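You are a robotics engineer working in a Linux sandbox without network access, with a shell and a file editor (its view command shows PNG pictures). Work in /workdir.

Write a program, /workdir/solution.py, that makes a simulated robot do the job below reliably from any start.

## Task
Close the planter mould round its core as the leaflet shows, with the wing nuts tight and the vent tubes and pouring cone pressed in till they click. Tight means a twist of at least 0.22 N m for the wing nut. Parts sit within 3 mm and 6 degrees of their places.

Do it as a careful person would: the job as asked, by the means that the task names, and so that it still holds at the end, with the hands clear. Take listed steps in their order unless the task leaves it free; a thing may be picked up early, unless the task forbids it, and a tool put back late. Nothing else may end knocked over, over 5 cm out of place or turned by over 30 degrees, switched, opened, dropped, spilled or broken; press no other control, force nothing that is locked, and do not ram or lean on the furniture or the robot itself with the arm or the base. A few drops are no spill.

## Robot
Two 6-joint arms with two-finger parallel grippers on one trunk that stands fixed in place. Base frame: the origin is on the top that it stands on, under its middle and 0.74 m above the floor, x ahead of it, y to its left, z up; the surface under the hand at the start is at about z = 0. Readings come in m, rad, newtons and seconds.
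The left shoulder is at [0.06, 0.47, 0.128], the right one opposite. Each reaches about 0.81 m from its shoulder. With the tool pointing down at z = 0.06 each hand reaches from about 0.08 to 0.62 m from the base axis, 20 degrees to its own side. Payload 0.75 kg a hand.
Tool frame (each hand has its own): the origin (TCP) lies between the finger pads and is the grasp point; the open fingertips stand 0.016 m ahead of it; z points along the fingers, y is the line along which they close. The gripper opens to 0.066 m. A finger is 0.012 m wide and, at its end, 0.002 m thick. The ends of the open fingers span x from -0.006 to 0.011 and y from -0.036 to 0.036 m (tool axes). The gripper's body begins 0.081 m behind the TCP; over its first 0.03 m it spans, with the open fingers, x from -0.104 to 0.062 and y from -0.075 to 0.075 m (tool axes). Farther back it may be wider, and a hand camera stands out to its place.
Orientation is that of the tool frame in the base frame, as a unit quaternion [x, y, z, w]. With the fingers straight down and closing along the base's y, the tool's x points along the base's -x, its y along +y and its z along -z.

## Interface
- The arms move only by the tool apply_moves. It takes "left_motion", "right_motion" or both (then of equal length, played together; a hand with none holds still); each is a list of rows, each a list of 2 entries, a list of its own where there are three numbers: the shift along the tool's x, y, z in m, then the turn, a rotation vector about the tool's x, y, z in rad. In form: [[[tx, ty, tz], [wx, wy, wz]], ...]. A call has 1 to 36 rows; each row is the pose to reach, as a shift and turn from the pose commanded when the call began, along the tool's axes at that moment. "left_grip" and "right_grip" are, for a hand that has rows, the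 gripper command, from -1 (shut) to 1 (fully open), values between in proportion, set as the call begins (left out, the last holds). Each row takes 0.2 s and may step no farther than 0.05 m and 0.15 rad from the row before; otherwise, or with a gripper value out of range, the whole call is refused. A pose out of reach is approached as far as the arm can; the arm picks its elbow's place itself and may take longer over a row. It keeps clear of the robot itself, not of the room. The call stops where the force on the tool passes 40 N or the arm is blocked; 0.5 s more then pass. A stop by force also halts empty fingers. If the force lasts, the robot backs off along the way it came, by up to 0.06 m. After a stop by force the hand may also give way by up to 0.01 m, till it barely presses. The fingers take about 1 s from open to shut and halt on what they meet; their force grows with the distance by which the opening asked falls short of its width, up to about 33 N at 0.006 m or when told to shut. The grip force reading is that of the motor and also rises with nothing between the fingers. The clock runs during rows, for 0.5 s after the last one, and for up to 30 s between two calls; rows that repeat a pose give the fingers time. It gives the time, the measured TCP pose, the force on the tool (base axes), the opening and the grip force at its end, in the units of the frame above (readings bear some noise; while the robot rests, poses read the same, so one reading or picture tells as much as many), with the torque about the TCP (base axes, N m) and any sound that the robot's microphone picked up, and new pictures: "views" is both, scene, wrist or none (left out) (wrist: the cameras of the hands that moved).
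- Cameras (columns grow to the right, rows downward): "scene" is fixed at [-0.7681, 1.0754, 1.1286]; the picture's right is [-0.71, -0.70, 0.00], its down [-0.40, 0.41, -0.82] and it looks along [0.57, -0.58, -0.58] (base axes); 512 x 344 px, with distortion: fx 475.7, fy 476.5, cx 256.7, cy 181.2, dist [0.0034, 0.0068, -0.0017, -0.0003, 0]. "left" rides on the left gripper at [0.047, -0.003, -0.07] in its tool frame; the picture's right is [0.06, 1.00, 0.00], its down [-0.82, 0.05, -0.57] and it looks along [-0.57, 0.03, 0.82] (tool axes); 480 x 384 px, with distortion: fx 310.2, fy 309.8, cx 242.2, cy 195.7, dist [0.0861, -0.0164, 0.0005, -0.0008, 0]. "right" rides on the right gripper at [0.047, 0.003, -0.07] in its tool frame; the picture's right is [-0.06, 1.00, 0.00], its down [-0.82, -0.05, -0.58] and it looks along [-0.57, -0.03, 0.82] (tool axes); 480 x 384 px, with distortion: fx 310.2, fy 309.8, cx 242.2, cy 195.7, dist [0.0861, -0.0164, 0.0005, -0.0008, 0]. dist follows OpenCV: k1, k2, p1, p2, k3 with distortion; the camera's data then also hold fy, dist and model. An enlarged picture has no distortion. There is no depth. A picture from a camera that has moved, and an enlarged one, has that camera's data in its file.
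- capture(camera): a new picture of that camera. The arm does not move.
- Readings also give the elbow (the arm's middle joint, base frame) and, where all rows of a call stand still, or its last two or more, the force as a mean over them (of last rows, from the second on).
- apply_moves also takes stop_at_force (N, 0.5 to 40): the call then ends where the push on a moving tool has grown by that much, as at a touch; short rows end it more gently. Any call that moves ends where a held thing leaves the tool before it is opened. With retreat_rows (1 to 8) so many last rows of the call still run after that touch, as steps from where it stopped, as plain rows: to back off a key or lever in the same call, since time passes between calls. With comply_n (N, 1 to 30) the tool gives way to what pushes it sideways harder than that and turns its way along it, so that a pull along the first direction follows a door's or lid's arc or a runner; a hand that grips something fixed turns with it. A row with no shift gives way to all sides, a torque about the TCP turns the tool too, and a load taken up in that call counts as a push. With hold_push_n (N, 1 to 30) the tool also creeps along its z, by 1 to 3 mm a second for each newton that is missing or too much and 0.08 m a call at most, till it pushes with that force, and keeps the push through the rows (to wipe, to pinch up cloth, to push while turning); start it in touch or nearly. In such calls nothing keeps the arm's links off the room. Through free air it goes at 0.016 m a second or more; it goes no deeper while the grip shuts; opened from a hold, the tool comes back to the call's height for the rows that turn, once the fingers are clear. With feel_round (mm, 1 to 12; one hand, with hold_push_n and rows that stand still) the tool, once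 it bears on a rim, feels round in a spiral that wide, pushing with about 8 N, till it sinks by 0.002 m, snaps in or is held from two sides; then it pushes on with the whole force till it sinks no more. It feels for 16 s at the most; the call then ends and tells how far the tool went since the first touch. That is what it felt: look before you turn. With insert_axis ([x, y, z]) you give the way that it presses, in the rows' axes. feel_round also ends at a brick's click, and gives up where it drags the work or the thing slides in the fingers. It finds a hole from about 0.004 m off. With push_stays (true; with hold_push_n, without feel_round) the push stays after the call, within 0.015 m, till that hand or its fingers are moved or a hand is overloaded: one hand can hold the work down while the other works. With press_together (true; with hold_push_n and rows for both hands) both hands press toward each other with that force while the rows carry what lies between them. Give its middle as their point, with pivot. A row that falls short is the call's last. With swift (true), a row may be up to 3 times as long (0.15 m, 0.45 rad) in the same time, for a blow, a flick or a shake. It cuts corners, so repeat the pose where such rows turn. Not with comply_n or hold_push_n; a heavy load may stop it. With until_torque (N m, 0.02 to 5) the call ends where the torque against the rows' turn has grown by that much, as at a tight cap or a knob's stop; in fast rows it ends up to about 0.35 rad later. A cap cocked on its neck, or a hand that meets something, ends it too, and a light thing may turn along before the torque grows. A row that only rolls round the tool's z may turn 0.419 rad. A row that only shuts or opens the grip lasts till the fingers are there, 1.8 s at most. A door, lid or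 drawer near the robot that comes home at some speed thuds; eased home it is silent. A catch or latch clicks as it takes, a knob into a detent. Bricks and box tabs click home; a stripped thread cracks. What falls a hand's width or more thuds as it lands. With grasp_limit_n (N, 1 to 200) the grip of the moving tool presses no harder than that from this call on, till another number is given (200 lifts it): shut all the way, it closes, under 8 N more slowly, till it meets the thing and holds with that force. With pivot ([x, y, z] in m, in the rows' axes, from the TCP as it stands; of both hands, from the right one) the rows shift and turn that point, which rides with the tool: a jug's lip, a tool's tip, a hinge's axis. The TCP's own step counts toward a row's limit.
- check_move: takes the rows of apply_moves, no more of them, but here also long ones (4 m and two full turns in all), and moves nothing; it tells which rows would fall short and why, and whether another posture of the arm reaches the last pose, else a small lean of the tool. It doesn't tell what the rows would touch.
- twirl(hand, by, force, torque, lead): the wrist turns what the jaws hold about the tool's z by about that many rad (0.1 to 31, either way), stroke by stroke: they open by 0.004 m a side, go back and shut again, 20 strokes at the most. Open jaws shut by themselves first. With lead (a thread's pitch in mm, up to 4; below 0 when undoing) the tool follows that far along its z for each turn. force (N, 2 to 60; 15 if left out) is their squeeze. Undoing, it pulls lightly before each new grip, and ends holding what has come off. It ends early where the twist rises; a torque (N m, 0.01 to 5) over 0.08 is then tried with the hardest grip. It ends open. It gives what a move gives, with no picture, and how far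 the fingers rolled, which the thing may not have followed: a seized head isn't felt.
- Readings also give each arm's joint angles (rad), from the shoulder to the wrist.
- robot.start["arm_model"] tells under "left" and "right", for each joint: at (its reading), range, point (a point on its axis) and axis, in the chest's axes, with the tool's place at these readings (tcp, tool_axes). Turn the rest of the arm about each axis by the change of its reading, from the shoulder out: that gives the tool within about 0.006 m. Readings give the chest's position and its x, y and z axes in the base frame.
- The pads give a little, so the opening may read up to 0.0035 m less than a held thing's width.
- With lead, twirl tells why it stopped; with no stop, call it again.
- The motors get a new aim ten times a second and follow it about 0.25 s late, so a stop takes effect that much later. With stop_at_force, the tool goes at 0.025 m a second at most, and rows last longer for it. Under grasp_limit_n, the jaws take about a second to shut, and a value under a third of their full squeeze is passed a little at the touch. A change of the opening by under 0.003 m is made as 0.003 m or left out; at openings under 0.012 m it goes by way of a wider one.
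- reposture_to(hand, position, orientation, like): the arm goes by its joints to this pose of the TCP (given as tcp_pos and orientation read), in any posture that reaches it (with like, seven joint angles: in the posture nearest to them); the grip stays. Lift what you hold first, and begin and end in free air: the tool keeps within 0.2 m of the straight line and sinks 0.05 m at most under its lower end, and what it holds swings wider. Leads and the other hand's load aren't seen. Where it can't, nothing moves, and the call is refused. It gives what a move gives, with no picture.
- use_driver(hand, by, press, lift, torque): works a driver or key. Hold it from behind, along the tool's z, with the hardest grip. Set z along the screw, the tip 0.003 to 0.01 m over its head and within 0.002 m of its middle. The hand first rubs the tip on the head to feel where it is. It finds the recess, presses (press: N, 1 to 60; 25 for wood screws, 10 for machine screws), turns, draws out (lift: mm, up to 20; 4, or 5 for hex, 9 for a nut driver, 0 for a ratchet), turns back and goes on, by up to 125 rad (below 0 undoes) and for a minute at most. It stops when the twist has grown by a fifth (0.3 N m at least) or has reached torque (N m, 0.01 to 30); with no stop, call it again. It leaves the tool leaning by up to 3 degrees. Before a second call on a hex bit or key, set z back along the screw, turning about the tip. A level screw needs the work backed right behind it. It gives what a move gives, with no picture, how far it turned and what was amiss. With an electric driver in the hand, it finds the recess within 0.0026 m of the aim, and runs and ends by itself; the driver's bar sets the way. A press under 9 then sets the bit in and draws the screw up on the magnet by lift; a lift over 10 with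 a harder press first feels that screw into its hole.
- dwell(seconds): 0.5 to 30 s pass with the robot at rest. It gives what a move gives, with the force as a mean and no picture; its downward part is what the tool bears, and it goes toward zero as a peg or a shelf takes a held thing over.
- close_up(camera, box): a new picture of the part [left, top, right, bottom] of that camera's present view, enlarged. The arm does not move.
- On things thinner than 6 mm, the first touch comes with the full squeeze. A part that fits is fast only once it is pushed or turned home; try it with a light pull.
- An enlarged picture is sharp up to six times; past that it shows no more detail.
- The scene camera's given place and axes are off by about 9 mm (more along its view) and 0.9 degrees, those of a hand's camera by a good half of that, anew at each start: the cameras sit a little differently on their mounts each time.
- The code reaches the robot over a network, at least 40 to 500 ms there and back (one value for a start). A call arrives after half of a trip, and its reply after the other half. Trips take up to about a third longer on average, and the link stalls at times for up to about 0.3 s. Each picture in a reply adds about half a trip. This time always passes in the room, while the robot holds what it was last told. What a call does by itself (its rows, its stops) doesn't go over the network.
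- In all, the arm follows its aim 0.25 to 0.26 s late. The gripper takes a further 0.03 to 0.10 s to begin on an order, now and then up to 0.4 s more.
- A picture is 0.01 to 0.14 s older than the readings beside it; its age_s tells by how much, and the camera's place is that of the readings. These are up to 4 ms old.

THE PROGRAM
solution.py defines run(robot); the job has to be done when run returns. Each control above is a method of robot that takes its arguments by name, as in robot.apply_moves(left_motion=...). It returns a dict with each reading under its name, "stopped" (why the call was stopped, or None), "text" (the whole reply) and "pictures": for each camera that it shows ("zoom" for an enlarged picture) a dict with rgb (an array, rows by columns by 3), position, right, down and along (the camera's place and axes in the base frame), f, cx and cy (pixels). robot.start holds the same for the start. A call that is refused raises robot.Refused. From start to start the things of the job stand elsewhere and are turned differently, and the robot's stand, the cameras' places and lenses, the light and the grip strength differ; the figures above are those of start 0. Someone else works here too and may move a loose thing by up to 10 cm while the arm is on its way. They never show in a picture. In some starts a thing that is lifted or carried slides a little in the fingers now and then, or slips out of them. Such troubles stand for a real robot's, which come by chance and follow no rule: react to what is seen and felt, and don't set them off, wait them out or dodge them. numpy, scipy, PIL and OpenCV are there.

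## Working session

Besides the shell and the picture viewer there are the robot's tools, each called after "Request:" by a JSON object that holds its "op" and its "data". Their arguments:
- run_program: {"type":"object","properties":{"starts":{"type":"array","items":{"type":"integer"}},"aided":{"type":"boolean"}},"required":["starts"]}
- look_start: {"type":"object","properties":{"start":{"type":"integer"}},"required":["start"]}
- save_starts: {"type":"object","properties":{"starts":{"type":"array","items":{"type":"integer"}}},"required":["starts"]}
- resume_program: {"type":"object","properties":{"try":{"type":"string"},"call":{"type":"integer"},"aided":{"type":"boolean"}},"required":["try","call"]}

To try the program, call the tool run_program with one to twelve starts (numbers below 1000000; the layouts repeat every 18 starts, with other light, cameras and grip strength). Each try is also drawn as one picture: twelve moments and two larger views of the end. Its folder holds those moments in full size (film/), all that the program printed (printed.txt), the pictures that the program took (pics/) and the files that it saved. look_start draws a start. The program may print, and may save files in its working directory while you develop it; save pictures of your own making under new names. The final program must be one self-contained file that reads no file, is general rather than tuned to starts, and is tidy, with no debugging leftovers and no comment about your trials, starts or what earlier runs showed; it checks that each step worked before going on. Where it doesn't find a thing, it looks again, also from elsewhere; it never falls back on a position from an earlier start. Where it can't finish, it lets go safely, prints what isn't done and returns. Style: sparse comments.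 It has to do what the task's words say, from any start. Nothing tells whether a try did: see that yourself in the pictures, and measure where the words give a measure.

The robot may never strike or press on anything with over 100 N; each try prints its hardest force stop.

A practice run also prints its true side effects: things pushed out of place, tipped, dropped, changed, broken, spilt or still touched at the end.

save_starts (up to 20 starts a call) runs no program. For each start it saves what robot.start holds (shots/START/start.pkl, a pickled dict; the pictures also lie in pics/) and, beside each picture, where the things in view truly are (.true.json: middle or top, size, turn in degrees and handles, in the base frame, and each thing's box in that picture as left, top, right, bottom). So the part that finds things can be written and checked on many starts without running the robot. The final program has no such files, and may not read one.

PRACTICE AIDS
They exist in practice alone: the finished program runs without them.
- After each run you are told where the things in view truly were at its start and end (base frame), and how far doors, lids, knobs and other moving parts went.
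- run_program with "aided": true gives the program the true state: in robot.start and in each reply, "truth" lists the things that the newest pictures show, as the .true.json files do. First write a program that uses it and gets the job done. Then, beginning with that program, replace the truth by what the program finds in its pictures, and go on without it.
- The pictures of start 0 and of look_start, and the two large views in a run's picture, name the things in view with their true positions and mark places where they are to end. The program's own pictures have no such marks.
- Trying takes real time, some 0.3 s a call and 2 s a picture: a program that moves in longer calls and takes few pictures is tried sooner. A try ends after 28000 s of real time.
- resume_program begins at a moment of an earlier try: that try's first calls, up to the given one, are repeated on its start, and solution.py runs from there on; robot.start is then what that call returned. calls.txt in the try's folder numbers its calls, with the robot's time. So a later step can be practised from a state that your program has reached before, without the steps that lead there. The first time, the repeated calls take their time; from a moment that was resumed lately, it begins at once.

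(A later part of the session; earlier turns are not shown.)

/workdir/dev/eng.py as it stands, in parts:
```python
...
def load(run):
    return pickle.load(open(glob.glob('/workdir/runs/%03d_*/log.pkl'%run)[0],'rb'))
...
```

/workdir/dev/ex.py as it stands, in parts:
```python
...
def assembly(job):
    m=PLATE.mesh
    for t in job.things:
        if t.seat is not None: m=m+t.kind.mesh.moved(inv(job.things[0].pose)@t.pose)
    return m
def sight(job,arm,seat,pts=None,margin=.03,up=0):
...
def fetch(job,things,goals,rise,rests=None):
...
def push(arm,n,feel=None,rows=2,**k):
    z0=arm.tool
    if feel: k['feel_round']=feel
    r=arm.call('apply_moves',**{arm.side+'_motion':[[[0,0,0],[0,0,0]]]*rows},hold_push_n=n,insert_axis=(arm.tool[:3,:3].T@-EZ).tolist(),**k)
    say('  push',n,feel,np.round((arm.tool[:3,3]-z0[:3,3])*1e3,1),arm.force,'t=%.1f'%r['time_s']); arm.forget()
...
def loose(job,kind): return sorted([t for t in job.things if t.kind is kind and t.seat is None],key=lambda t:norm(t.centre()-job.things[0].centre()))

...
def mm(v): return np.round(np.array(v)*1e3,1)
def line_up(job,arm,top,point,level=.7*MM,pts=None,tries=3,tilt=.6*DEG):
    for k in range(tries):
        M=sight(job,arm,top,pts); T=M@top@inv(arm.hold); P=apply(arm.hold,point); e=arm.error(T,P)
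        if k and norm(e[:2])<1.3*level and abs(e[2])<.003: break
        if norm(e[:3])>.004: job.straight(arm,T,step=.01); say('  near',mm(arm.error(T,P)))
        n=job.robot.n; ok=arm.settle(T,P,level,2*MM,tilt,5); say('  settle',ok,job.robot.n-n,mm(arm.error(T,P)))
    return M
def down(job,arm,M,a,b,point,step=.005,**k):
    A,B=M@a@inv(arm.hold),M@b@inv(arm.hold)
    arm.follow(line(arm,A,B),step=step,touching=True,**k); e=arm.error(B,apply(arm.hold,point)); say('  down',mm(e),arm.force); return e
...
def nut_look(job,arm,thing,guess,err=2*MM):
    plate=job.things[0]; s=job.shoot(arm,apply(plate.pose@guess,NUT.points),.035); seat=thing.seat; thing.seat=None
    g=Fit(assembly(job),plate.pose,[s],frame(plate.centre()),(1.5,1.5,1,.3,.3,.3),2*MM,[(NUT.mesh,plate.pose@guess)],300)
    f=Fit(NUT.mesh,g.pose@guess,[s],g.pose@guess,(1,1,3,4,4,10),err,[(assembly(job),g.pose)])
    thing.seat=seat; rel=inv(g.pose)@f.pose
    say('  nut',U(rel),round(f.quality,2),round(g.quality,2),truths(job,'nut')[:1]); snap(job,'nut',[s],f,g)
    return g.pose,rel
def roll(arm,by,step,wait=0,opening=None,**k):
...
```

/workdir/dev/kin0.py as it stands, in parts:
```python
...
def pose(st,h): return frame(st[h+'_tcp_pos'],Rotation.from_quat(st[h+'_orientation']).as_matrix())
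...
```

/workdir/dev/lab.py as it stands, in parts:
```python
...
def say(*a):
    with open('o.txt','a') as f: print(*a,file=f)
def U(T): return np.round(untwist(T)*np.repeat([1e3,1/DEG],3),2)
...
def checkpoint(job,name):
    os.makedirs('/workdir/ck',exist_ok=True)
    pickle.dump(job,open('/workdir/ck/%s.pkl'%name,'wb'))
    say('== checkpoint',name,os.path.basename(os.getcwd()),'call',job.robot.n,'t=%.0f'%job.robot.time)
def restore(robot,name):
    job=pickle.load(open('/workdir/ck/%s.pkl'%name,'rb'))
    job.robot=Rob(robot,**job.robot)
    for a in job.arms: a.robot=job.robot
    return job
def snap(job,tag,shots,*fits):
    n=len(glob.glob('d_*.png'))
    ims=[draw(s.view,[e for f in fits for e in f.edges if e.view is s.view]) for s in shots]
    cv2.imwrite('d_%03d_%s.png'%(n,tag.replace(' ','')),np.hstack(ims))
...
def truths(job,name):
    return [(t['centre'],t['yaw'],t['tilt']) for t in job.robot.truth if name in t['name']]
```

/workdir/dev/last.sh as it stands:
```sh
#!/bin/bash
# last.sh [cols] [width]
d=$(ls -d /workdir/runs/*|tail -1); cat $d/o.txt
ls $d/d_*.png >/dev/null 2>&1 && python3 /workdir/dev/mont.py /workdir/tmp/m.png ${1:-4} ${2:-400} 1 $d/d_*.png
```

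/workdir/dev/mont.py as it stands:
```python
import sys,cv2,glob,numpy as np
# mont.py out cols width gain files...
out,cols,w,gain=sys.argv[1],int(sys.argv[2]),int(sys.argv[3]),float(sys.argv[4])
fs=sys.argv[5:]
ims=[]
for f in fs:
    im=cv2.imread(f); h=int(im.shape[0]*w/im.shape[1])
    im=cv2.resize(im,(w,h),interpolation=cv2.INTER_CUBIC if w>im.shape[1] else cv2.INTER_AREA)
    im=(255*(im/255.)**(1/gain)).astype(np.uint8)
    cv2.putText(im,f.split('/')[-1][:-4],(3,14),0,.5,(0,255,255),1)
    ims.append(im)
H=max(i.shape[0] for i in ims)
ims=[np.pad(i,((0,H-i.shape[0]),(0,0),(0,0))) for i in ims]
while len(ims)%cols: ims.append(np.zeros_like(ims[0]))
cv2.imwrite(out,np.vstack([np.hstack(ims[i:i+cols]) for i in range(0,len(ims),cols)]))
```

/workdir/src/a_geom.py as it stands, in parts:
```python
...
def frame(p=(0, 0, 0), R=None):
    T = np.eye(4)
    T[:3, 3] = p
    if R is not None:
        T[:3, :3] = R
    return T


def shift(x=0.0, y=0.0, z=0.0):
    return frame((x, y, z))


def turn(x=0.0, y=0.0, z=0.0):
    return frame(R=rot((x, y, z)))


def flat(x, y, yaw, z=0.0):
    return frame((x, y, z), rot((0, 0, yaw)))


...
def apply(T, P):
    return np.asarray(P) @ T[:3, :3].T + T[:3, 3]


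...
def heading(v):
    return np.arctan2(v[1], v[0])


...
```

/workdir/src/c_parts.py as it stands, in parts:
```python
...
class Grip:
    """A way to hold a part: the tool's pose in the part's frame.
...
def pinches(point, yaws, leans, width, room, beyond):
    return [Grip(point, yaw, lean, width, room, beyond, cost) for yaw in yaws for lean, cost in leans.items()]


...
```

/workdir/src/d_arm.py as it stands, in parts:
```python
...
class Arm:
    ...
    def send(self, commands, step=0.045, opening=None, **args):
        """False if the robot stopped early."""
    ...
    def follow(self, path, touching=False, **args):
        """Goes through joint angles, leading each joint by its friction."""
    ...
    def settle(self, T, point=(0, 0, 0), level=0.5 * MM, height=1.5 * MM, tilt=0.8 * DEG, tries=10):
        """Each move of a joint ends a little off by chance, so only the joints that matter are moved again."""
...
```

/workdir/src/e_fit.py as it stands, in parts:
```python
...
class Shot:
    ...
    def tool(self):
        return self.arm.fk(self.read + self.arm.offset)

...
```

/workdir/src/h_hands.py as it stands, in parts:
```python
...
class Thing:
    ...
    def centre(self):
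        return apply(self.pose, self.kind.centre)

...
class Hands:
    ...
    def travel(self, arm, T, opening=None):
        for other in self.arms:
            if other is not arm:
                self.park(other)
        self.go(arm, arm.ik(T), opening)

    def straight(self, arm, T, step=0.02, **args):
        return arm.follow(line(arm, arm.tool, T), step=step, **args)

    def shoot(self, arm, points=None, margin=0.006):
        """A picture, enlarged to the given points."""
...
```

```bash
cd /workdir; dev/last.sh 5 380; python3 dev/mont.py tmp/m2.png 3 480 1 $(ls runs/032_start14/pics/*.png | tail -3)
```

```text
  nut [ 67.09  66.93 115.78   0.39   1.72 -89.53] 0.75 0.71 [([0.376, -0.059, 0.128], -179.0, 0)]
q5 -1.781 0.0257 0.1 [ 2.5 -0.7  1.6] [11.3 15.2  1.8] [-0.08  0.12  0.11] [([0.376, -0.059, 0.128], -179.0, 0)] [([0.31, 0.008, 0.063], -90.0, 0)]
q5 -1.689 0.0257 0.0 [2.9 0.3 0.7] [ -7.7 -11.5  -1.9] [ 0.03 -0.11  0.09] [([0.376, -0.059, 0.128], -179.0, 0)] [([0.31, 0.008, 0.063], -90.0, 0)]
q5 -1.586 0.0257 0.0 [ 3.2 -0.2  0.9] [ -9.4 -14.3  -3.7] [ 0.08 -0.08  0.12] [([0.376, -0.059, 0.128], -179.0, 0)] [([0.31, 0.008, 0.063], -90.0, 0)]
q5 -1.485 0.0257 0.1 [2.4 1.  0.4] [ -8.8 -11.3  -2.6] [-0.02 -0.06  0.14] [([0.376, -0.059, 0.128], -179.0, 0)] [([0.31, 0.008, 0.063], -90.0, 0)]
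q5 -1.386 0.0262 0.6 [2.7 1.7 0.1] [4.5 4.4 4.6] [-0.11  0.2   0.14] [([0.376, -0.059, 0.128], -179.0, 0)] [([0.31, 0.008, 0.063], -90.0, 0)]
q5 -1.337 0.0259 0.5 [2.5 0.6 0.3] [ -9.5 -13.1  -3. ] [ 0.15 -0.05  0.14] [([0.376, -0.059, 0.128], -179.0, 0)] [([0.31, 0.008, 0.063], -90.0, 0)]
q5 -1.297 0.0262 0.7 [2.3 0.7 0.2] [-0.9 -2.2  1.4] [-0.03  0.05  0.43] [([0.376, -0.059, 0.128], -180.0, 0)] [([0.31, 0.008, 0.063], -90.0, 0)]
q5 -1.247 0.0262 1.6 [2.4 0.7 0.2] [-0.6 -4.9  0.1] [-0.1   0.12  0.44] [([0.376, -0.059, 0.128], 178.0, 0)] [([0.31, 0.008, 0.063], -90.0, 0)]
q5 -1.196 0.0262 1.4 [2.4 0.7 0.2] [-1.4 -4.8  0.7] [-0.1   0.14  0.51] [([0.376, -0.059, 0.128], 175.0, 0)] [([0.31, 0.008, 0.063], -90.0, 0)]
q5 -1.152 0.0262 1.5 [2.4 0.6 0.2] [-1.6 -4.4 -0.5] [-0.09  0.08  0.55] [([0.376, -0.059, 0.128], 172.0, 0)] [([0.31, 0.008, 0.063], -90.0, 0)]
q5 -1.106 0.0262 1.8 [2.5 0.6 0.2] [-1.5 -3.6 -1.3] [-0.07  0.15  0.6 ] [([0.376, -0.059, 0.128], 170.0, 0)] [([0.31, 0.008, 0.063], -90.0, 0)]
q5 -1.055 0.0265 2.4 [2.5 0.5 0.3] [-2.3 -5.2 -0.7] [-0.03  0.11  0.7 ] [([0.376, -0.059, 0.128], 167.0, 0)] [([0.31, 0.008, 0.063], -90.0, 0)]
q5 -1.011 0.0265 2.5 [2.6 0.5 0.3] [ -8.1 -13.9  -4.3] [ 0.12 -0.04  0.79] [([0.376, -0.059, 0.128], 165.0, 0)] [([0.31, 0.008, 0.063], -90.0, 0)]
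q5 -0.964 0.0265 2.5 [2.5 0.4 0.3] [-1.7 -6.1 -0.2] [-0.02  0.12  0.84] [([0.376, -0.059, 0.128], 162.0, 0)] [([0.31, 0.008, 0.063], -90.0, 0)]
q5 -0.913 0.0267 2.5 [2.4 0.4 0.2] [-4.2 -7.3 -2.3] [0.18 0.11 0.91] [([0.376, -0.059, 0.128], 159.0, 0)] [([0.31, 0.008, 0.063], -90.0, 0)]
q5 -0.868 0.0267 2.0 [2.4 0.4 0.2] [-4.9 -9.3 -3.3] [0.14 0.   1.04] [([0.376, -0.059, 0.128], 157.0, 0)] [([0.31, 0.008, 0.063], -90.0, 0)]
q5 -0.819 0.0267 3.4 [2.4 0.4 0.3] [ 2.5 -0.1  1.7] [-0.05  0.25  1.02] [([0.376, -0.059, 0.128], 154.0, 0)] [([0.31, 0.008, 0.063], -90.0, 0)]
q5 -0.769 0.0267 3.1 [2.4 0.3 0.2] [ -9.7 -16.9  -8.4] [ 0.14 -0.12  1.14] [([0.376, -0.059, 0.128], 152.0, 0)] [([0.31, 0.008, 0.063], -90.0, 0)]
q5 -0.721 0.027 3.2 [2.4 0.2 0.2] [11.  10.2  8. ] [-0.02  0.31  1.19] [([0.376, -0.059, 0.128], 149.0, 0)] [([0.31, 0.008, 0.063], -90.0, 0)]
q5 -0.672 0.027 3.3 [2.3 0.2 0.2] [6.8 3.5 4.1] [0.03 0.35 1.27] [([0.376, -0.059, 0.128], 146.0, 0)] [([0.31, 0.008, 0.063], -90.0, 0)]
q5 -0.625 0.0273 3.7 [2.4 0.1 0.2] [6.7 4.4 3. ] [0.05 0.32 1.35] [([0.376, -0.059, 0.128], 144.0, 0)] [([0.31, 0.008, 0.063], -90.0, 0)]
q5 -0.576 0.0273 4.3 [2.4 0.1 0.2] [-1.2 -6.5 -1.5] [0.31 0.1  1.43] [([0.376, -0.059, 0.128], 141.0, 0)] [([0.31, 0.008, 0.063], -90.0, 0)]
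q5 -0.531 0.0273 4.8 [2.3 0.1 0.2] [-0.9 -7.3 -1.5] [0.37 0.19 1.56] [([0.376, -0.059, 0.128], 139.0, 0)] [([0.31, 0.008, 0.063], -90.0, 0)]
q5 -0.479 0.0275 5.2 [2.2 0.1 0.2] [-0.7 -8.1 -1.8] [0.35 0.12 1.55] [([0.376, -0.059, 0.128], 136.0, 0)] [([0.31, 0.008, 0.063], -90.0, 0)]
q5 -0.438 0.0275 5.0 [2.1 0.1 0.2] [ 0.5 -7.2  0.3] [ 0.13 -0.12  1.61] [([0.376, -0.059, 0.128], 134.0, 0)] [([0.31, 0.008, 0.063], -90.0, 0)]
calls 452 sim 728 wall 78 in calls 77 cpu 1
```

View /workdir/tmp/m2.png

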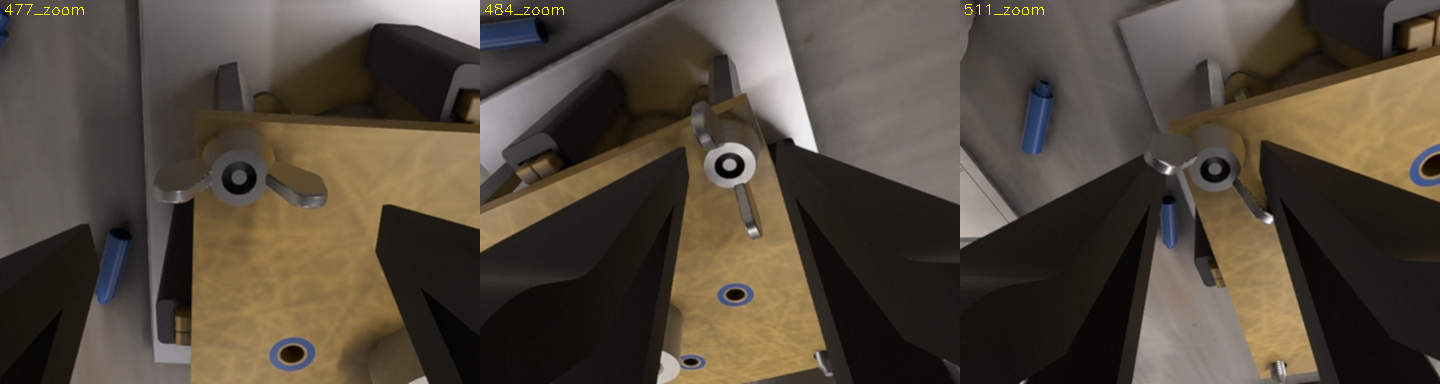

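```bash
cd /workdir; cat > solution.py <<'E'
import sys; sys.path.insert(0,'/workdir/dev')
from ex import *
@guarded
def run(robot,box):
    job=restore(robot,'n2_14'); box.append(job)
    plate=job.things[0]; arm=job.arms[1]; thing=job.nut; rel=job.rel; P=(0,0,0)
    job.straight(arm,shift(z=.03)@arm.tool)
    M,rel=nut_look(job,arm,thing,rel)
    N=M@flat(*job.seat[:2,3],heading(rel[:,0]),.116)
    g=[Grip((0,0,15),y,0,24,0,5) for y in (60,240)]
    g=min(g,key=lambda x:abs(arm.ik(N@x.pose)[5]+1.5)); T=N@g.pose@shift(.0025)
    arm.follow([arm.ik(shift(z=.03)@T)],opening=.05); job.straight(arm,T,.01); arm.settle(T,(0,0,.01),.7*MM,1.5*MM,.6*DEG,4)
    T0=arm.tool; w=time.time()
    for k in range(16):
        r=roll(arm,np.pi+.5,.41 if k<10 else .25,4,.026,until_torque=.3)
        say(k,'t=%.0f'%r['time_s'],round(time.time()-w),'gap',arm.gap,'q5 %.3f'%arm.q[5],mm(arm.tool[:3,3]-T0[:3,3]),arm.torque,truths(job,'nut')[:1])
        if r['stopped']: break
        roll(arm,-np.pi-.5,.41,2,.05)
    for k in range(6):
        r=roll(arm,.06,.1); say('q5 %.3f'%arm.q[5],mm(arm.tool[:3,3]-T0[:3,3]),arm.torque,truths(job,'nut')[:1])
        if abs(arm.torque[2])>.6: break
    roll(arm,-.3,.41); job.straight(arm,shift(z=.04)@arm.tool)
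    thing.seat=shift(z=-.005)@job.seat; thing.pose=plate.pose@thing.seat
    checkpoint(job,'n4_14')
    seats=[turn(z=90*k*DEG)@shift(x=.043,z=.116-.00707)@turn(z=a*DEG) for k in range(4) for a in range(0,360,20)]
    thing,arm,grip,goal=fetch(job,loose(job,TUBE),[plate.pose@s for s in seats],.03,[shift(z=.0065)@turn(x=np.pi/2)@shift(z=-.0245)])
    seat=inv(plate.pose)@goal; up=lambda z:seat@shift(z=z)
    job.travel(arm,plate.pose@up(.02)@inv(arm.hold))
    M=line_up(job,arm,up(.010),P,.7*MM,tries=2)
    job.seat=seat; job.grip=grip
    checkpoint(job,'t1_14')
    down(job,arm,M,up(.010),up(.002),P,.003); sight(job,arm,seat); say(truths(job,'tube'))
    for f in (10,18,26):
        push(arm,f,3 if f==10 else None); sight(job,arm,seat); say(truths(job,'tube'))
E
```

```text
(no output)
```

Request:
{"op": "resume_program", "data": {"try": "030_start14", "call": 348, "aided": true}}

```text
start 14: the program ran to its end; ended at 699 s after 60 calls; force stops 0; side effects: pm vent1 is still touched; picture: runs/033_start14/film.png
truly, at the start (base frame, m): mould plate middle [0.31, 0.008, 0.063], turned -90.0 degrees; mould core middle [0.5, 0.069, 0.035], turned 166.0 degrees; mould quarter middle [0.344, 0.511, 0.045], turned 125.0 degrees; flange clip middle [0.247, 0.384, 0.047], turned 90.0 degrees; mould quarter middle [0.335, 0.284, 0.045], turned 125.0 degrees; flange clip middle [0.299, 0.384, 0.047], turned 90.0 degrees; mould quarter middle [0.445, 0.174, 0.045], turned -114.0 degrees; flange clip middle [0.351, 0.384, 0.047], turned 90.0 degrees; mould quarter middle [0.525, 0.322, 0.045], turned 26.0 degrees; flange clip middle [0.403, 0.384, 0.047], turned 90.0 degrees; mould lid middle [0.265, -0.198, 0.015], turned -94.0 degrees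; wing nut middle [0.22, -0.31, 0.009], turned 176.0 degrees; vent tube middle [0.438, 0.05, 0.007], turned 73.0 degrees; wing nut middle [0.419, -0.5, 0.009], turned 51.0 degrees; vent tube middle [0.319, -0.477, 0.007], turned 73.0 degrees; wing nut middle [0.263, -0.47, 0.009], turned -113.0 degrees
truly, at the end (base frame, m): mould plate middle [0.31, 0.008, 0.063], turned -90.0 degrees; flange clip middle [0.311, -0.075, 0.06], turned -90.0 degrees; mould quarter middle [0.267, -0.035, 0.063], turned -135.0 degrees; flange clip middle [0.228, 0.008, 0.06], turned -180.0 degrees; mould quarter middle [0.353, -0.035, 0.063], turned -45.0 degrees; mould lid middle [0.31, 0.009, 0.123], turned -90.0 degrees; wing nut middle [0.377, -0.058, 0.128], turned 166.0 degrees; wing nut middle [0.419, -0.5, 0.009], turned 51.0 degrees; vent tube middle [0.311, -0.031, 0.134], turned -85.0 degrees; wing nut middle [0.263, -0.47, 0.009], turned -113.0 degrees; vent tube middle [0.49, -0.059, 0.007], turned 48.0 degrees; wing nut middle [0.501, -0.233, 0.009], turned -31.0 degrees; vent tube middle [0.33, -0.348, 0.007], turned 107.0 degrees; pouring cone middle [0.497, -0.126, 0.028], turned 87.0 degrees; vent block middle [0.42, -0.282, 0.011], turned -90.0 degrees; clip block middle [0.325, 0.384, 0.009], turned -90.0 degrees
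```

```bash
cd /workdir; dev/last.sh 4 480
```

```text
  nut [ 67.19  66.87 123.41  -0.25   1.04 -74.46] 0.76 0.74 [([0.377, -0.058, 0.135], -164.0, 0)]
0 t=574 9 gap 0.0262 q5 1.645 [0.3 0.8 4.3] [-0.07  0.15  0.14] [([0.377, -0.058, 0.134], 10.0, 0)]
1 t=581 20 gap 0.0262 q5 1.651 [0.4 0.3 4.7] [ 0.12 -0.11  0.14] [([0.377, -0.058, 0.134], -171.0, 0)]
2 t=589 30 gap 0.0181 q5 1.652 [1.3 1.3 6. ] [-0.16 -0.01  0.17] [([0.377, -0.058, 0.133], -2.0, 0)]
3 t=595 39 gap 0.0265 q5 1.646 [-0.5  0.6  8.2] [ 0.06 -0.13  0.14] [([0.377, -0.058, 0.133], -168.0, 0)]
4 t=602 49 gap 0.0267 q5 1.649 [-0.9  0.6  8. ] [-0.05  0.07  0.15] [([0.377, -0.058, 0.132], 12.0, 0)]
5 t=609 60 gap 0.0262 q5 1.647 [0.4 0.  8.3] [ 0.04 -0.14  0.15] [([0.377, -0.058, 0.131], -166.0, 0)]
6 t=615 74 gap 0.0262 q5 1.648 [-0.5 -0.3  8.2] [-0.11  0.16  0.14] [([0.377, -0.058, 0.131], 15.0, 0)]
7 t=622 85 gap 0.0267 q5 1.644 [ 1.1 -0.2  9. ] [ 0.07 -0.15  0.15] [([0.377, -0.058, 0.13], -164.0, 0)]
8 t=629 98 gap 0.0259 q5 1.643 [ 1.  -0.3  9.1] [-0.04 -0.08  0.15] [([0.377, -0.058, 0.129], 16.0, 0)]
9 t=636 112 gap 0.0262 q5 1.647 [ 1.  -0.5  9.6] [ 0.02 -0.16  0.15] [([0.377, -0.058, 0.129], -164.0, 0)]
10 t=644 125 gap 0.0267 q5 1.651 [-0.4 -0.7  9.7] [-0.1   0.12  0.16] [([0.377, -0.058, 0.128], 16.0, 0)]
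11 t=651 138 gap 0.0265 q5 1.643 [-0.1 -0.8 10.8] [-0.15  0.12  0.22] [([0.377, -0.058, 0.128], -163.0, 0)]
   [381 apply_moves] stopped in row 9 (right hand): the torque grew by the amount asked; the commanded pose is now the measured one stopped in row 9 (right hand): the torque grew by the amount asked; the commanded pose is now the measured one
12 t=658 148 gap 0.0265 q5 -0.985 [-2.1  5.9 10.8] [-0.1   0.11 -0.11] [([0.377, -0.058, 0.128], 167.0, 0)]
q5 -0.947 [-2.1  5.7 10.8] [ 0.09 -0.18  0.24] [([0.377, -0.058, 0.128], 167.0, 0)]
q5 -0.900 [-2.1  5.8 10.8] [-0.1   0.05  0.79] [([0.377, -0.058, 0.128], 166.0, 0)]
== checkpoint n4_14 033_start14 call 385 t=662
  direct [np.float64(5.8), 99, np.float64(0.5)] 0.2s
vent tube right grip [ 0. 13. 37.] [-0.   -0.97 -0.26] 0 goal [  43.      0.    108.93    0.      0.   -100.  ]
  refit vent tube q=0.85 n=177 [ 0.73 -0.85 -0.24  0.05 -0.02  0.2 ]
  at [ 0.29  3.45 -2.11 -0.74 -0.08  0.13]
  at [-0.17  1.38 -0.72  0.13  0.14  0.34]
  gap 0.0116 25.2
  held [ 0.33 -0.24  0.27  0.2   0.82 -0.39] 0.61 105.20000000000002
  plate [-0.83 -0.66 -0.41 -0.08 -0.03  0.16] 0.74 146 part vs seat [-4.15 -0.56 14.7  -0.78  0.97 -0.29]
  near [-1.5 -1.4 -2.  -4.7  3.9 -1.7]
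  settle True 2 [-0.2  0.4  1.5  6.1 -2.3 -2. ]
  held [ 0.1  -0.   -0.2  -0.01 -0.13 -0.07] 0.52 113.49999999999999
  plate [-0.73 -0.78 -0.28 -0.09  0.    0.17] 0.77 150 part vs seat [-1.56  0.53 -0.89  0.38  0.02  0.09]
== checkpoint t1_14 033_start14 call 400 t=685
  down [ -1.4  -1.8  -4.8 -11.3   3.    1.9] [ 0. -1.  7.]
  held [ 0.02 -0.02 -0.03  0.03 -0.06 -0.01] 0.49 108.2
  plate [-1.04 -0.84 -0.23 -0.13  0.01  0.18] 0.75 164 part vs seat [-2.29 -1.93  7.65 -0.74  0.07  0.04]
[([0.312, -0.032, 0.141], -86.0, 0), ([0.49, -0.059, 0.007], 48.0, 90), ([0.33, -0.348, 0.007], 107.0, 90)]
   [403 apply_moves] stopped in row 2 (right hand): it sank and bears again, or is held from two sides; the commanded pose is now the measured one the right tool went since the first touch: [-0.0016, 0.0011, -0.0073] | stopped in row 2 (right hand): it sank and bears again, or is held from two sides; the commanded pose is now the measured one
  push 10 3 [-1.6  1.  -7. ] [-1.7 -2.3 -1.8] t=696.6
  held [ 1.94 -0.07  0.03  0.2  -5.17  0.67] 0.5 107.9
  plate [-0.88 -1.18 -0.27 -0.14  0.01  0.12] 0.72 146 part vs seat [-0.13 -1.08  1.49  2.7  -0.22  0.73]
[([0.31, -0.033, 0.135], -85.0, 5), ([0.49, -0.059, 0.007], 48.0, 90), ([0.33, -0.348, 0.007], 107.0, 90)]
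  push 18 None [ 0.3  1.3 -0.5] [-2.3 -4.7  9.1] t=697.9
  held [ 0.56  0.02 -0.01  0.04 -3.02  0.33] 0.48 107.60000000000001
  plate [-1.16 -0.89  0.   -0.09  0.07  0.16] 0.7 148 part vs seat [-0.39 -1.14  1.23  4.75 -0.11  0.81]
[([0.311, -0.032, 0.135], -85.0, 7), ([0.49, -0.059, 0.007], 48.0, 90), ([0.33, -0.348, 0.007], 107.0, 90)]
  push 26 None [ 0.4  2.4 -1.1] [-2.1 -6.6 16.1] t=699.1
  held [ 1.02 -0.01  0.21  0.06 -4.48  0.3 ] 0.49 103.0
  plate [-1.04 -1.28 -0.21 -0.12  0.03  0.14] 0.69 143 part vs seat [-0.44 -2.07  0.48  7.49 -0.03  0.92]
[([0.311, -0.031, 0.134], -85.0, 11), ([0.49, -0.059, 0.007], 48.0, 90), ([0.33, -0.348, 0.007], 107.0, 90)]
calls 408 sim 699 wall 222 in calls 220 cpu 2
```

View /workdir/tmp/m.png

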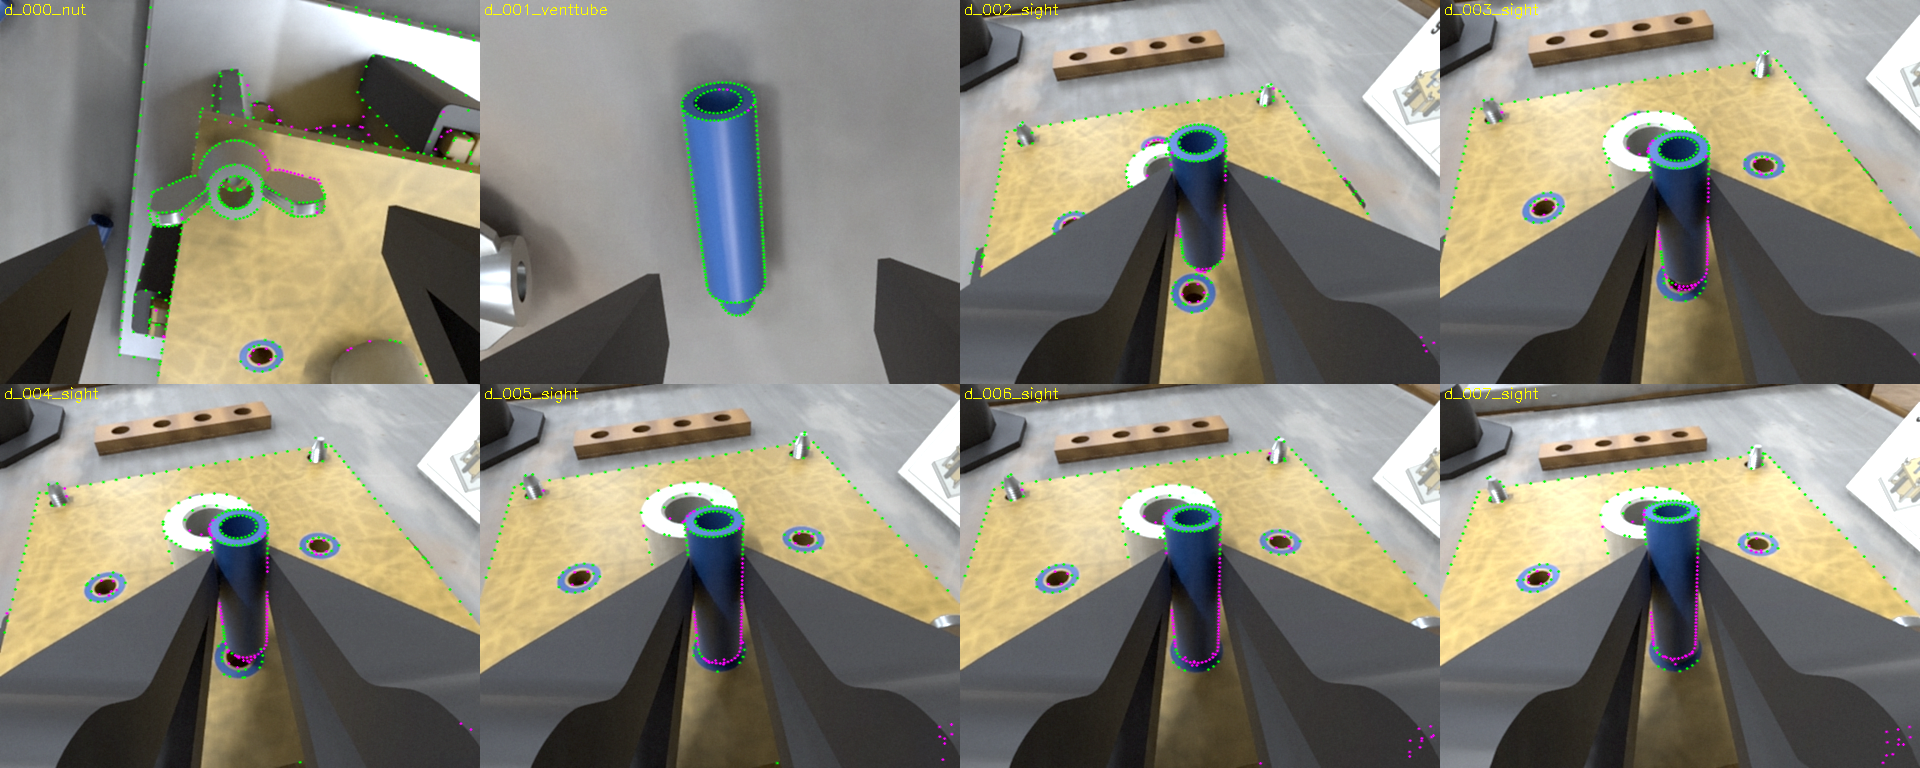

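```bash
cd /workdir/dev; python3 - <<'E'
from lab import *
for run,a,b in ((33,353,368),(31,349,372)):
  for n,name,k,o in load(run):
    if a<=n<=b and name=='apply_moves': print(n,len(k['right_motion']),k.get('right_grip'),np.round(k['right_motion'][-1][0],4),o['right_tcp_pos'],o['right_joint angles'],o['right_ft_force'],o['right_finger_gap'])
E
```

```text
353 3 None [-0.0019 -0.0004  0.0012] [0.3787, -0.0559, 0.1489] [0.935, 0.607, 0.0, 0.937, -0.052, 1.583, -1.983] [9.8, 13.4, 3.6] 0.05
354 3 None [-0.001   0.0001  0.0162] [0.3779, -0.056, 0.145] [0.935, 0.611, 0.0, 0.944, -0.051, 1.58, -1.983] [0.4, 0.7, 2.9] 0.05
355 3 None [0.0014 0.0013 0.0009] [0.3784, -0.0567, 0.141] [0.935, 0.614, 0.0, 0.949, -0.056, 1.578, -1.983] [2.5, 4.2, 4.1] 0.05
356 3 None [ 0.0004  0.0015 -0.0165] [0.3775, -0.0599, 0.1418] [0.935, 0.613, 0.0, 0.949, -0.059, 1.592, -1.986] [3.1, 4.0, -4.4] 0.05
357 13 -0.21212121212121215 [0 0 0] [0.3778, -0.0591, 0.1461] [0.934, 0.604, 0.0, 0.951, -0.056, 1.588, 1.637] [8.7, 11.1, 2.0] 0.0262
358 11 0.5151515151515151 [0 0 0] [0.3769, -0.06, 0.1459] [0.935, 0.604, 0.0, 0.955, -0.059, 1.59, -1.974] [0.0, -2.1, -4.0] 0.0502
359 13 -0.21212121212121215 [0 0 0] [0.3779, -0.0596, 0.1465] [0.934, 0.602, 0.0, 0.955, -0.056, 1.585, 1.642] [2.4, 2.5, -2.2] 0.0262
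360 11 0.5151515151515151 [0 0 0] [0.3774, -0.06, 0.147] [0.934, 0.6, 0.0, 0.955, -0.058, 1.588, -1.979] [1.3, 1.2, -2.3] 0.0502
361 13 -0.21212121212121215 [0 0 0] [0.3788, -0.0586, 0.1478] [0.934, 0.599, 0.0, 0.955, -0.059, 1.578, 1.644] [7.9, 9.9, -0.1] 0.0181
362 11 0.5151515151515151 [0 0 0] [0.3774, -0.0606, 0.1483] [0.934, 0.599, 0.0, 0.955, -0.059, 1.59, -1.979] [-0.7, -0.6, -3.4] 0.05
363 13 -0.21212121212121215 [0 0 0] [0.377, -0.0593, 0.15] [0.935, 0.599, 0.0, 0.949, -0.058, 1.59, 1.637] [0.2, -0.3, -3.4] 0.0265
364 11 0.5151515151515151 [0 0 0] [0.3775, -0.0589, 0.1492] [0.935, 0.597, 0.0, 0.953, -0.059, 1.583, -1.981] [5.8, 8.7, 1.0] 0.0502
365 13 -0.21212121212121215 [0 0 0] [0.3766, -0.0593, 0.1498] [0.935, 0.597, 0.0, 0.953, -0.056, 1.588, 1.639] [2.7, 2.3, 0.2] 0.0267
366 11 0.5151515151515151 [0 0 0] [0.3771, -0.0588, 0.1501] [0.935, 0.597, 0.0, 0.953, -0.058, 1.585, -1.977] [7.3, 10.0, 2.0] 0.0497
367 13 -0.21212121212121215 [0 0 0] [0.3779, -0.0599, 0.1501] [0.934, 0.595, 0.0, 0.955, -0.058, 1.587, 1.639] [4.8, 4.6, 1.6] 0.0262
368 11 0.5151515151515151 [0 0 0] [0.3782, -0.0591, 0.1498] [0.934, 0.595, 0.0, 0.955, -0.059, 1.581, -1.976] [7.2, 9.6, 2.3] 0.0502
349 2 -1.0 [0. 0. 0.] [0.3782, -0.0572, 0.1484] [0.934, 0.613, 0.0, 0.929, -0.051, 1.6, -0.927] [-7.5, -11.2, -0.2] 0.0389
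350 11 None [0 0 0] [0.3782, -0.0576, 0.1478] [0.932, 0.616, 0.0, 0.927, -0.051, 1.604, 2.206] [-2.0, -3.9, -0.5] 0.0389
351 2 0.5151515151515151 [0. 0. 0.] [0.3772, -0.0574, 0.1476] [0.934, 0.616, 0.0, 0.927, -0.045, 1.606, 2.211] [0.7, 0.3, 1.3] 0.05
352 8 None [0 0 0] [0.3764, -0.058, 0.147] [0.934, 0.616, 0.0, 0.929, -0.045, 1.611, -0.909] [-2.0, -2.5, 0.3] 0.05
354 2 -1.0 [0. 0. 0.] [0.3784, -0.0582, 0.147] [0.932, 0.616, 0.0, 0.927, -0.052, 1.606, -0.92] [-1.1, -3.9, 0.2] 0.0389
355 11 None [0 0 0] [0.378, -0.0567, 0.1466] [0.934, 0.618, 0.0, 0.925, -0.047, 1.602, 2.211] [5.4, 5.4, 0.5] 0.0389
356 2 0.5151515151515151 [0. 0. 0.] [0.3778, -0.0571, 0.1465] [0.934, 0.618, 0.0, 0.927, -0.049, 1.604, 2.215] [5.7, 6.7, 2.9] 0.05
357 8 None [0 0 0] [0.3761, -0.0579, 0.1457] [0.934, 0.618, 0.0, 0.929, -0.049, 1.611, -0.908] [-0.3, -1.7, -0.5] 0.05
359 2 -1.0 [0. 0. 0.] [0.3785, -0.0583, 0.1459] [0.934, 0.621, 0.0, 0.923, -0.054, 1.609, -0.918] [-7.4, -12.6, -1.2] 0.0389
360 11 None [0 0 0] [0.3779, -0.0565, 0.1453] [0.934, 0.621, 0.0, 0.925, -0.047, 1.602, 2.21] [2.8, 3.0, -0.3] 0.0389
361 2 0.5151515151515151 [0. 0. 0.] [0.3766, -0.0579, 0.1453] [0.934, 0.621, 0.0, 0.923, -0.049, 1.613, 2.211] [-4.5, -7.0, -2.7] 0.05
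362 8 None [0 0 0] [0.3769, -0.0566, 0.1448] [0.935, 0.621, 0.0, 0.927, -0.047, 1.606, -0.911] [7.1, 9.6, 3.3] 0.05
364 2 None [ 0.0003 -0.0004 -0.0108] [0.3773, -0.0561, 0.1479] [0.935, 0.614, 0.0, 0.929, -0.047, 1.599, -0.93] [10.3, 14.6, 2.7] 0.05
365 2 -1.0 [ 0.  0. -0.] [0.3776, -0.056, 0.1484] [0.935, 0.606, 0.0, 0.941, -0.049, 1.585, -0.93] [12.5, 17.4, 3.4] 0.0389
366 21 None [0 0 0] [0.3785, -0.0593, 0.1481] [0.93, 0.606, 0.0, 0.942, -0.052, 1.592, 2.194] [10.1, 12.0, 2.3] 0.0389
367 2 0.5151515151515151 [0. 0. 0.] [0.3771, -0.0579, 0.1482] [0.934, 0.606, 0.0, 0.942, -0.051, 1.592, 2.208] [4.3, 4.6, -2.2] 0.05
368 8 None [0 0 0] [0.3766, -0.0576, 0.1487] [0.934, 0.604, 0.0, 0.942, -0.049, 1.592, -0.916] [3.0, 4.8, -0.9] 0.05
370 2 -1.0 [-0.  0. -0.] [0.3781, -0.0575, 0.149] [0.934, 0.604, 0.0, 0.942, -0.051, 1.587, -0.929] [-0.8, -2.2, -0.5] 0.0389
371 21 None [0 0 0] [0.3782, -0.058, 0.1486] [0.934, 0.604, 0.0, 0.942, -0.051, 1.588, 2.197] [0.9, -0.9, -0.1] 0.0389
372 2 0.5151515151515151 [0. 0. 0.] [0.3771, -0.0577, 0.1501] [0.934, 0.604, 0.0, 0.939, -0.047, 1.595, 2.206] [5.7, 5.4, -0.1] 0.05
```

```bash
cd /workdir; cat >> dev/ex.py <<'E'
def look_at(job,arm,thing,guess,spread=(1,1,3,6,6,1),err=2*MM):
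    plate=job.things[0]; K=thing.kind; s=job.shoot(arm,apply(plate.pose@guess,K.points),.035); seat=thing.seat; thing.seat=None
    g=Fit(assembly(job),plate.pose,[s],frame(plate.centre()),(1.5,1.5,1,.3,.3,.3),2*MM,[(K.mesh,plate.pose@guess)],300)
    f=Fit(K.mesh,g.pose@guess,[s],g.pose@guess,spread,err,[(assembly(job),g.pose)])
    thing.seat=seat; rel=inv(g.pose)@f.pose
    say('  look',U(inv(guess)@rel),round(f.quality,2),round(g.quality,2),[t for t in truths(job,K.name) if t[0][2]>.1]); snap(job,'look',[s],f,g)
    return g.pose,rel
E
cat > solution.py <<'E'
import sys; sys.path.insert(0,'/workdir/dev')
from ex import *
@guarded
def run(robot,box):
    job=restore(robot,'t1_14'); box.append(job)
    plate=job.things[0]; arm=job.arms[1]; thing=arm.held; P=(0,0,0); seat=job.seat; up=lambda z:seat@shift(z=z)
    push(arm,5,3); sight(job,arm,seat); say(truths(job,'tube')[:1])
    arm.send([arm.command]*2,opening=.028); arm.held=None; thing.pose=plate.pose@seat
    job.straight(arm,arm.tool@shift(z=-.035))
    M,rel=look_at(job,arm,thing,seat)
    g=min(pinches((0,0,40),ROUND,{0:0},12.7,6,4),key=lambda x:abs(arm.ik(thing.pose@x.pose)[5]))
    job.travel(arm,thing.pose@g.pose@shift(z=-.035),g.opening)
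    M,rel=look_at(job,arm,thing,seat)
    T=M@seat@g.pose; T[:3,3]+=apply(M@rel,[0,0,.04])-apply(M@seat,[0,0,.04])
    job.straight(arm,T,.01); arm.settle(T,g.point,.7*MM,1.5*MM,.6*DEG,4)
    arm.send([arm.command]*2,opening=0); say(arm.gap); job.thing=thing
    checkpoint(job,'t2_14')
    for f in (8,14,20,26,30):
        push(arm,f,rows=5); look_at(job,arm,thing,seat)
    arm.send([arm.command]*2,opening=.028); job.straight(arm,arm.tool@shift(z=-.035)); look_at(job,arm,thing,seat); thing.seat=seat
    seats=[turn(z=a*DEG)@shift(z=.138-.0154) for a in range(0,360,20)]
    thing,arm,grip,goal=fetch(job,loose(job,CONE),[plate.pose@s for s in seats],.04)
    seat=inv(plate.pose)@goal
    job.travel(arm,plate.pose@up(.035)@inv(arm.hold))
    M=line_up(job,arm,up(.019),P,.7*MM,tries=2)
    job.seat=seat; job.grip=grip
    checkpoint(job,'k1_14')
    for f in (8,14,20,26,30):
        push(arm,f,3 if f==8 else None,rows=5); sight(job,arm,seat); say(truths(job,'cone'))
E
```

```text
(no output)
```

Request:
{"op": "resume_program", "data": {"try": "033_start14", "call": 400, "aided": true}}

```text
start 14: the program ran to its end; ended at 789 s after 55 calls; force stops 0; side effects: pm sprue is still touched; picture: runs/034_start14/film.png
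truly, at the start (base frame, m): mould plate middle [0.31, 0.008, 0.063], turned -90.0 degrees; mould core middle [0.5, 0.069, 0.035], turned 166.0 degrees; mould quarter middle [0.344, 0.511, 0.045], turned 125.0 degrees; flange clip middle [0.247, 0.384, 0.047], turned 90.0 degrees; mould quarter middle [0.335, 0.284, 0.045], turned 125.0 degrees; flange clip middle [0.299, 0.384, 0.047], turned 90.0 degrees; mould quarter middle [0.445, 0.174, 0.045], turned -114.0 degrees; flange clip middle [0.351, 0.384, 0.047], turned 90.0 degrees; mould quarter middle [0.525, 0.322, 0.045], turned 26.0 degrees; flange clip middle [0.403, 0.384, 0.047], turned 90.0 degrees; mould lid middle [0.265, -0.198, 0.015], turned -94.0 degrees; wing nut middle [0.22, -0.31, 0.009], turned 176.0 degrees; vent tube middle [0.438, 0.05, 0.007], turned 73.0 degrees; wing nut middle [0.419, -0.5, 0.009], turned 51.0 degrees; vent tube middle [0.319, -0.477, 0.007], turned 73.0 degrees; wing nut middle [0.263, -0.47, 0.009], turned -113.0 degrees
truly, at the end (base frame, m): mould plate middle [0.31, 0.008, 0.063], turned -90.0 degrees; mould core middle [0.311, 0.008, 0.058], turned 174.0 degrees; mould quarter middle [0.267, 0.051, 0.063], turned 135.0 degrees; mould quarter middle [0.353, 0.051, 0.063], turned 45.0 degrees; flange clip middle [0.311, -0.075, 0.06], turned -90.0 degrees; mould quarter middle [0.267, -0.035, 0.063], turned -135.0 degrees; flange clip middle [0.228, 0.008, 0.06], turned -180.0 degrees; mould lid middle [0.31, 0.009, 0.123], turned -90.0 degrees; wing nut middle [0.377, -0.058, 0.128], turned 166.0 degrees; wing nut middle [0.419, -0.5, 0.009], turned 51.0 degrees; vent tube middle [0.31, -0.034, 0.134], turned -91.0 degrees; wing nut middle [0.263, -0.47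, 0.009], turned -113.0 degrees; vent tube middle [0.49, -0.059, 0.007], turned 48.0 degrees; wing nut middle [0.501, -0.233, 0.009], turned -31.0 degrees; vent tube middle [0.33, -0.348, 0.007], turned 107.0 degrees; pouring cone middle [0.309, 0.009, 0.151], turned -169.0 degrees
```

```bash
cd /workdir; dev/last.sh 6 320
```

```text
   [401 apply_moves]  the right tool went since the first touch: [0.0008, 0.0022, -0.0065]
  push 5 3 [-0.5  2.2 -9.8] [-1.8 -5.6  9.7] t=703.5
  held [ 1.75 -0.03  1.02  0.13 -2.84  0.51] 0.53 102.89999999999999
  plate [-0.83 -0.99 -0.29 -0.14  0.05  0.15] 0.7 152 part vs seat [-0.59 -3.1   0.75  0.55 -0.12  0.95]
[([0.311, -0.033, 0.135], -85.0, 4)]
  look [ 0.01 -0.13 -0.28  1.9   0.29  0.01] 0.52 0.69 [([0.31, -0.034, 0.135], -90.0, 0)]
  look [ 0.17  0.33  2.67 -0.17  0.09  0.01] 0.54 0.63 [([0.31, -0.034, 0.135], -90.0, 0)]
0.0116
== checkpoint t2_14 034_start14 call 415 t=722
  push 8 None [ 0.   1.1 -0.7] [ 0.8  3.5 12.6] t=723.3
  look [-0.21  0.17  2.27 -0.37 -0.23 -0.01] 0.61 0.69 [([0.31, -0.034, 0.135], -90.0, 0)]
   [418 apply_moves]  heard: snap
  push 14 None [-0.1  0.4 -1. ] [ 1.1  4.2 16.1] t=725.2
  look [ 0.02  0.62  1.22  0.92 -0.34 -0.03] 0.63 0.71 [([0.31, -0.034, 0.134], -90.0, 2)]
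  push 20 None [-0.1  0.1 -0.2] [ 0.5  2.  24.1] t=727.0
  look [-0.1   0.72  1.3   1.06 -0.18 -0.02] 0.64 0.68 [([0.31, -0.034, 0.134], -91.0, 2)]
  push 26 None [ 0.8  1.4 -7.5] [ 0.8  3.8 25. ] t=728.9
  look [-0.03  0.68  1.27  0.79 -0.16 -0.01] 0.62 0.71 [([0.31, -0.034, 0.134], -91.0, 2)]
  push 30 None [  0.7   1.7 -12.4] [-0.3  3.2 25.2] t=730.8
  look [ 0.09  0.57  1.04  0.48 -0.17 -0.  ] 0.57 0.7 [([0.31, -0.034, 0.134], -91.0, 1)]
  look [ 0.2   0.3   0.77 -0.99  0.02  0.01] 0.54 0.62 [([0.31, -0.034, 0.134], -91.0, 0)]
  direct [np.float64(0.8)] 0.1s
pouring cone right grip [-6. -1. 58.] [ 0.25  0.04 -0.97] 0.2 goal [  -0.    -0.   122.6    0.    -0.  -160. ]
  refit pouring cone q=0.79 n=220 [ 1.91 -0.65 -0.27 -0.    0.01  0.04]
  at [-2.    0.09 -1.3  -0.22 -0.06 -0.5 ]
  at [ 0.34 -0.43 -0.91 -0.05 -0.16  0.09]
  gap 0.0464 23.7
  held [ 0.08 -0.24  0.22  0.37 -3.06 -0.01] 0.78 220.0
  plate [ 0.15  0.03 -0.53  0.01 -0.05  0.16] 0.7 224 part vs seat [-5.   -2.19 14.47  0.11  3.18 -0.63]
  near [ 0.6 -0.1  0.6  0.7  1.3  3.1]
  settle True 0 [ 0.6 -0.1  0.6  0.7  1.3  3.1]
  held [ 0.12 -0.01 -1.03 -0.08  2.5   0.05] 0.79 220.0
  plate [-0.07 -0.23 -0.64 -0.06 -0.02  0.17] 0.7 221 part vs seat [ 2.32  0.41  0.69  0.31 -2.43 -0.28]
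  settle True 3 [-0.   0.5 -0.1  4.9 -2.3 -2.7]
== checkpoint k1_14 034_start14 call 445 t=762
   [446 apply_moves]  the right tool went since the first touch: [-0.0027, 0.0, -0.0008]
  push 8 3 [ -2.7   1.6 -17.5] [ 9.2 -1.5 18.8] t=780.6
  held [ 0.59 -0.02 -0.54  0.49 -2.06  0.15] 0.76 220.0
  plate [-0.07 -0.37 -0.1  -0.16 -0.04  0.19] 0.67 218 part vs seat [ 0.6  -0.57  1.54 -1.98  1.84 -2.76]
[]
  push 14 None [-0.1 -0.1  0. ] [ 8.9 -1.6 19. ] t=782.6
  held [ 0.08  0.04  0.06  0.18 -0.68  0.11] 0.77 220.0
  plate [-0.11 -0.28 -0.1  -0.15 -0.04  0.17] 0.67 215 part vs seat [ 0.04 -0.53  1.45 -1.97  2.48 -2.83]
[]
   [450 apply_moves]  heard: snap
  push 20 None [-0.1 -0.3 -0.4] [ 6.7 -5.2 23.4] t=784.6
  held [ 0.02  0.02 -0.03  0.16 -0.17  0.1 ] 0.78 220.0
  plate [-0.08 -0.32 -0.11 -0.14 -0.05  0.19] 0.67 225 part vs seat [-0.26 -0.58  1.13 -2.17  2.42 -3.01]
[]
  push 26 None [-0.4 -0.2 -0.8] [ 9.3 -4.1 31.6] t=786.5
  held [ 0.05  0.1  -0.41  0.35 -0.47  0.16] 0.75 220.0
  plate [-0.15 -0.39 -0.17 -0.14 -0.01  0.17] 0.68 231 part vs seat [-0.15 -0.89  1.13 -2.54  2.33 -3.1 ]
[]
  push 30 None [-0.3  0.2 -0.5] [ 8.8 -3.6 34.7] t=788.4
  held [-0.02  0.17 -0.52  0.35 -0.35  0.19] 0.81 220.0
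  plate [-0.12 -0.45 -0.05 -0.18 -0.03  0.18] 0.66 231 part vs seat [-0.15 -0.85  1.11 -2.51  2.36 -3.14]
[]
calls 455 sim 788 wall 155 in calls 151 cpu 5
```

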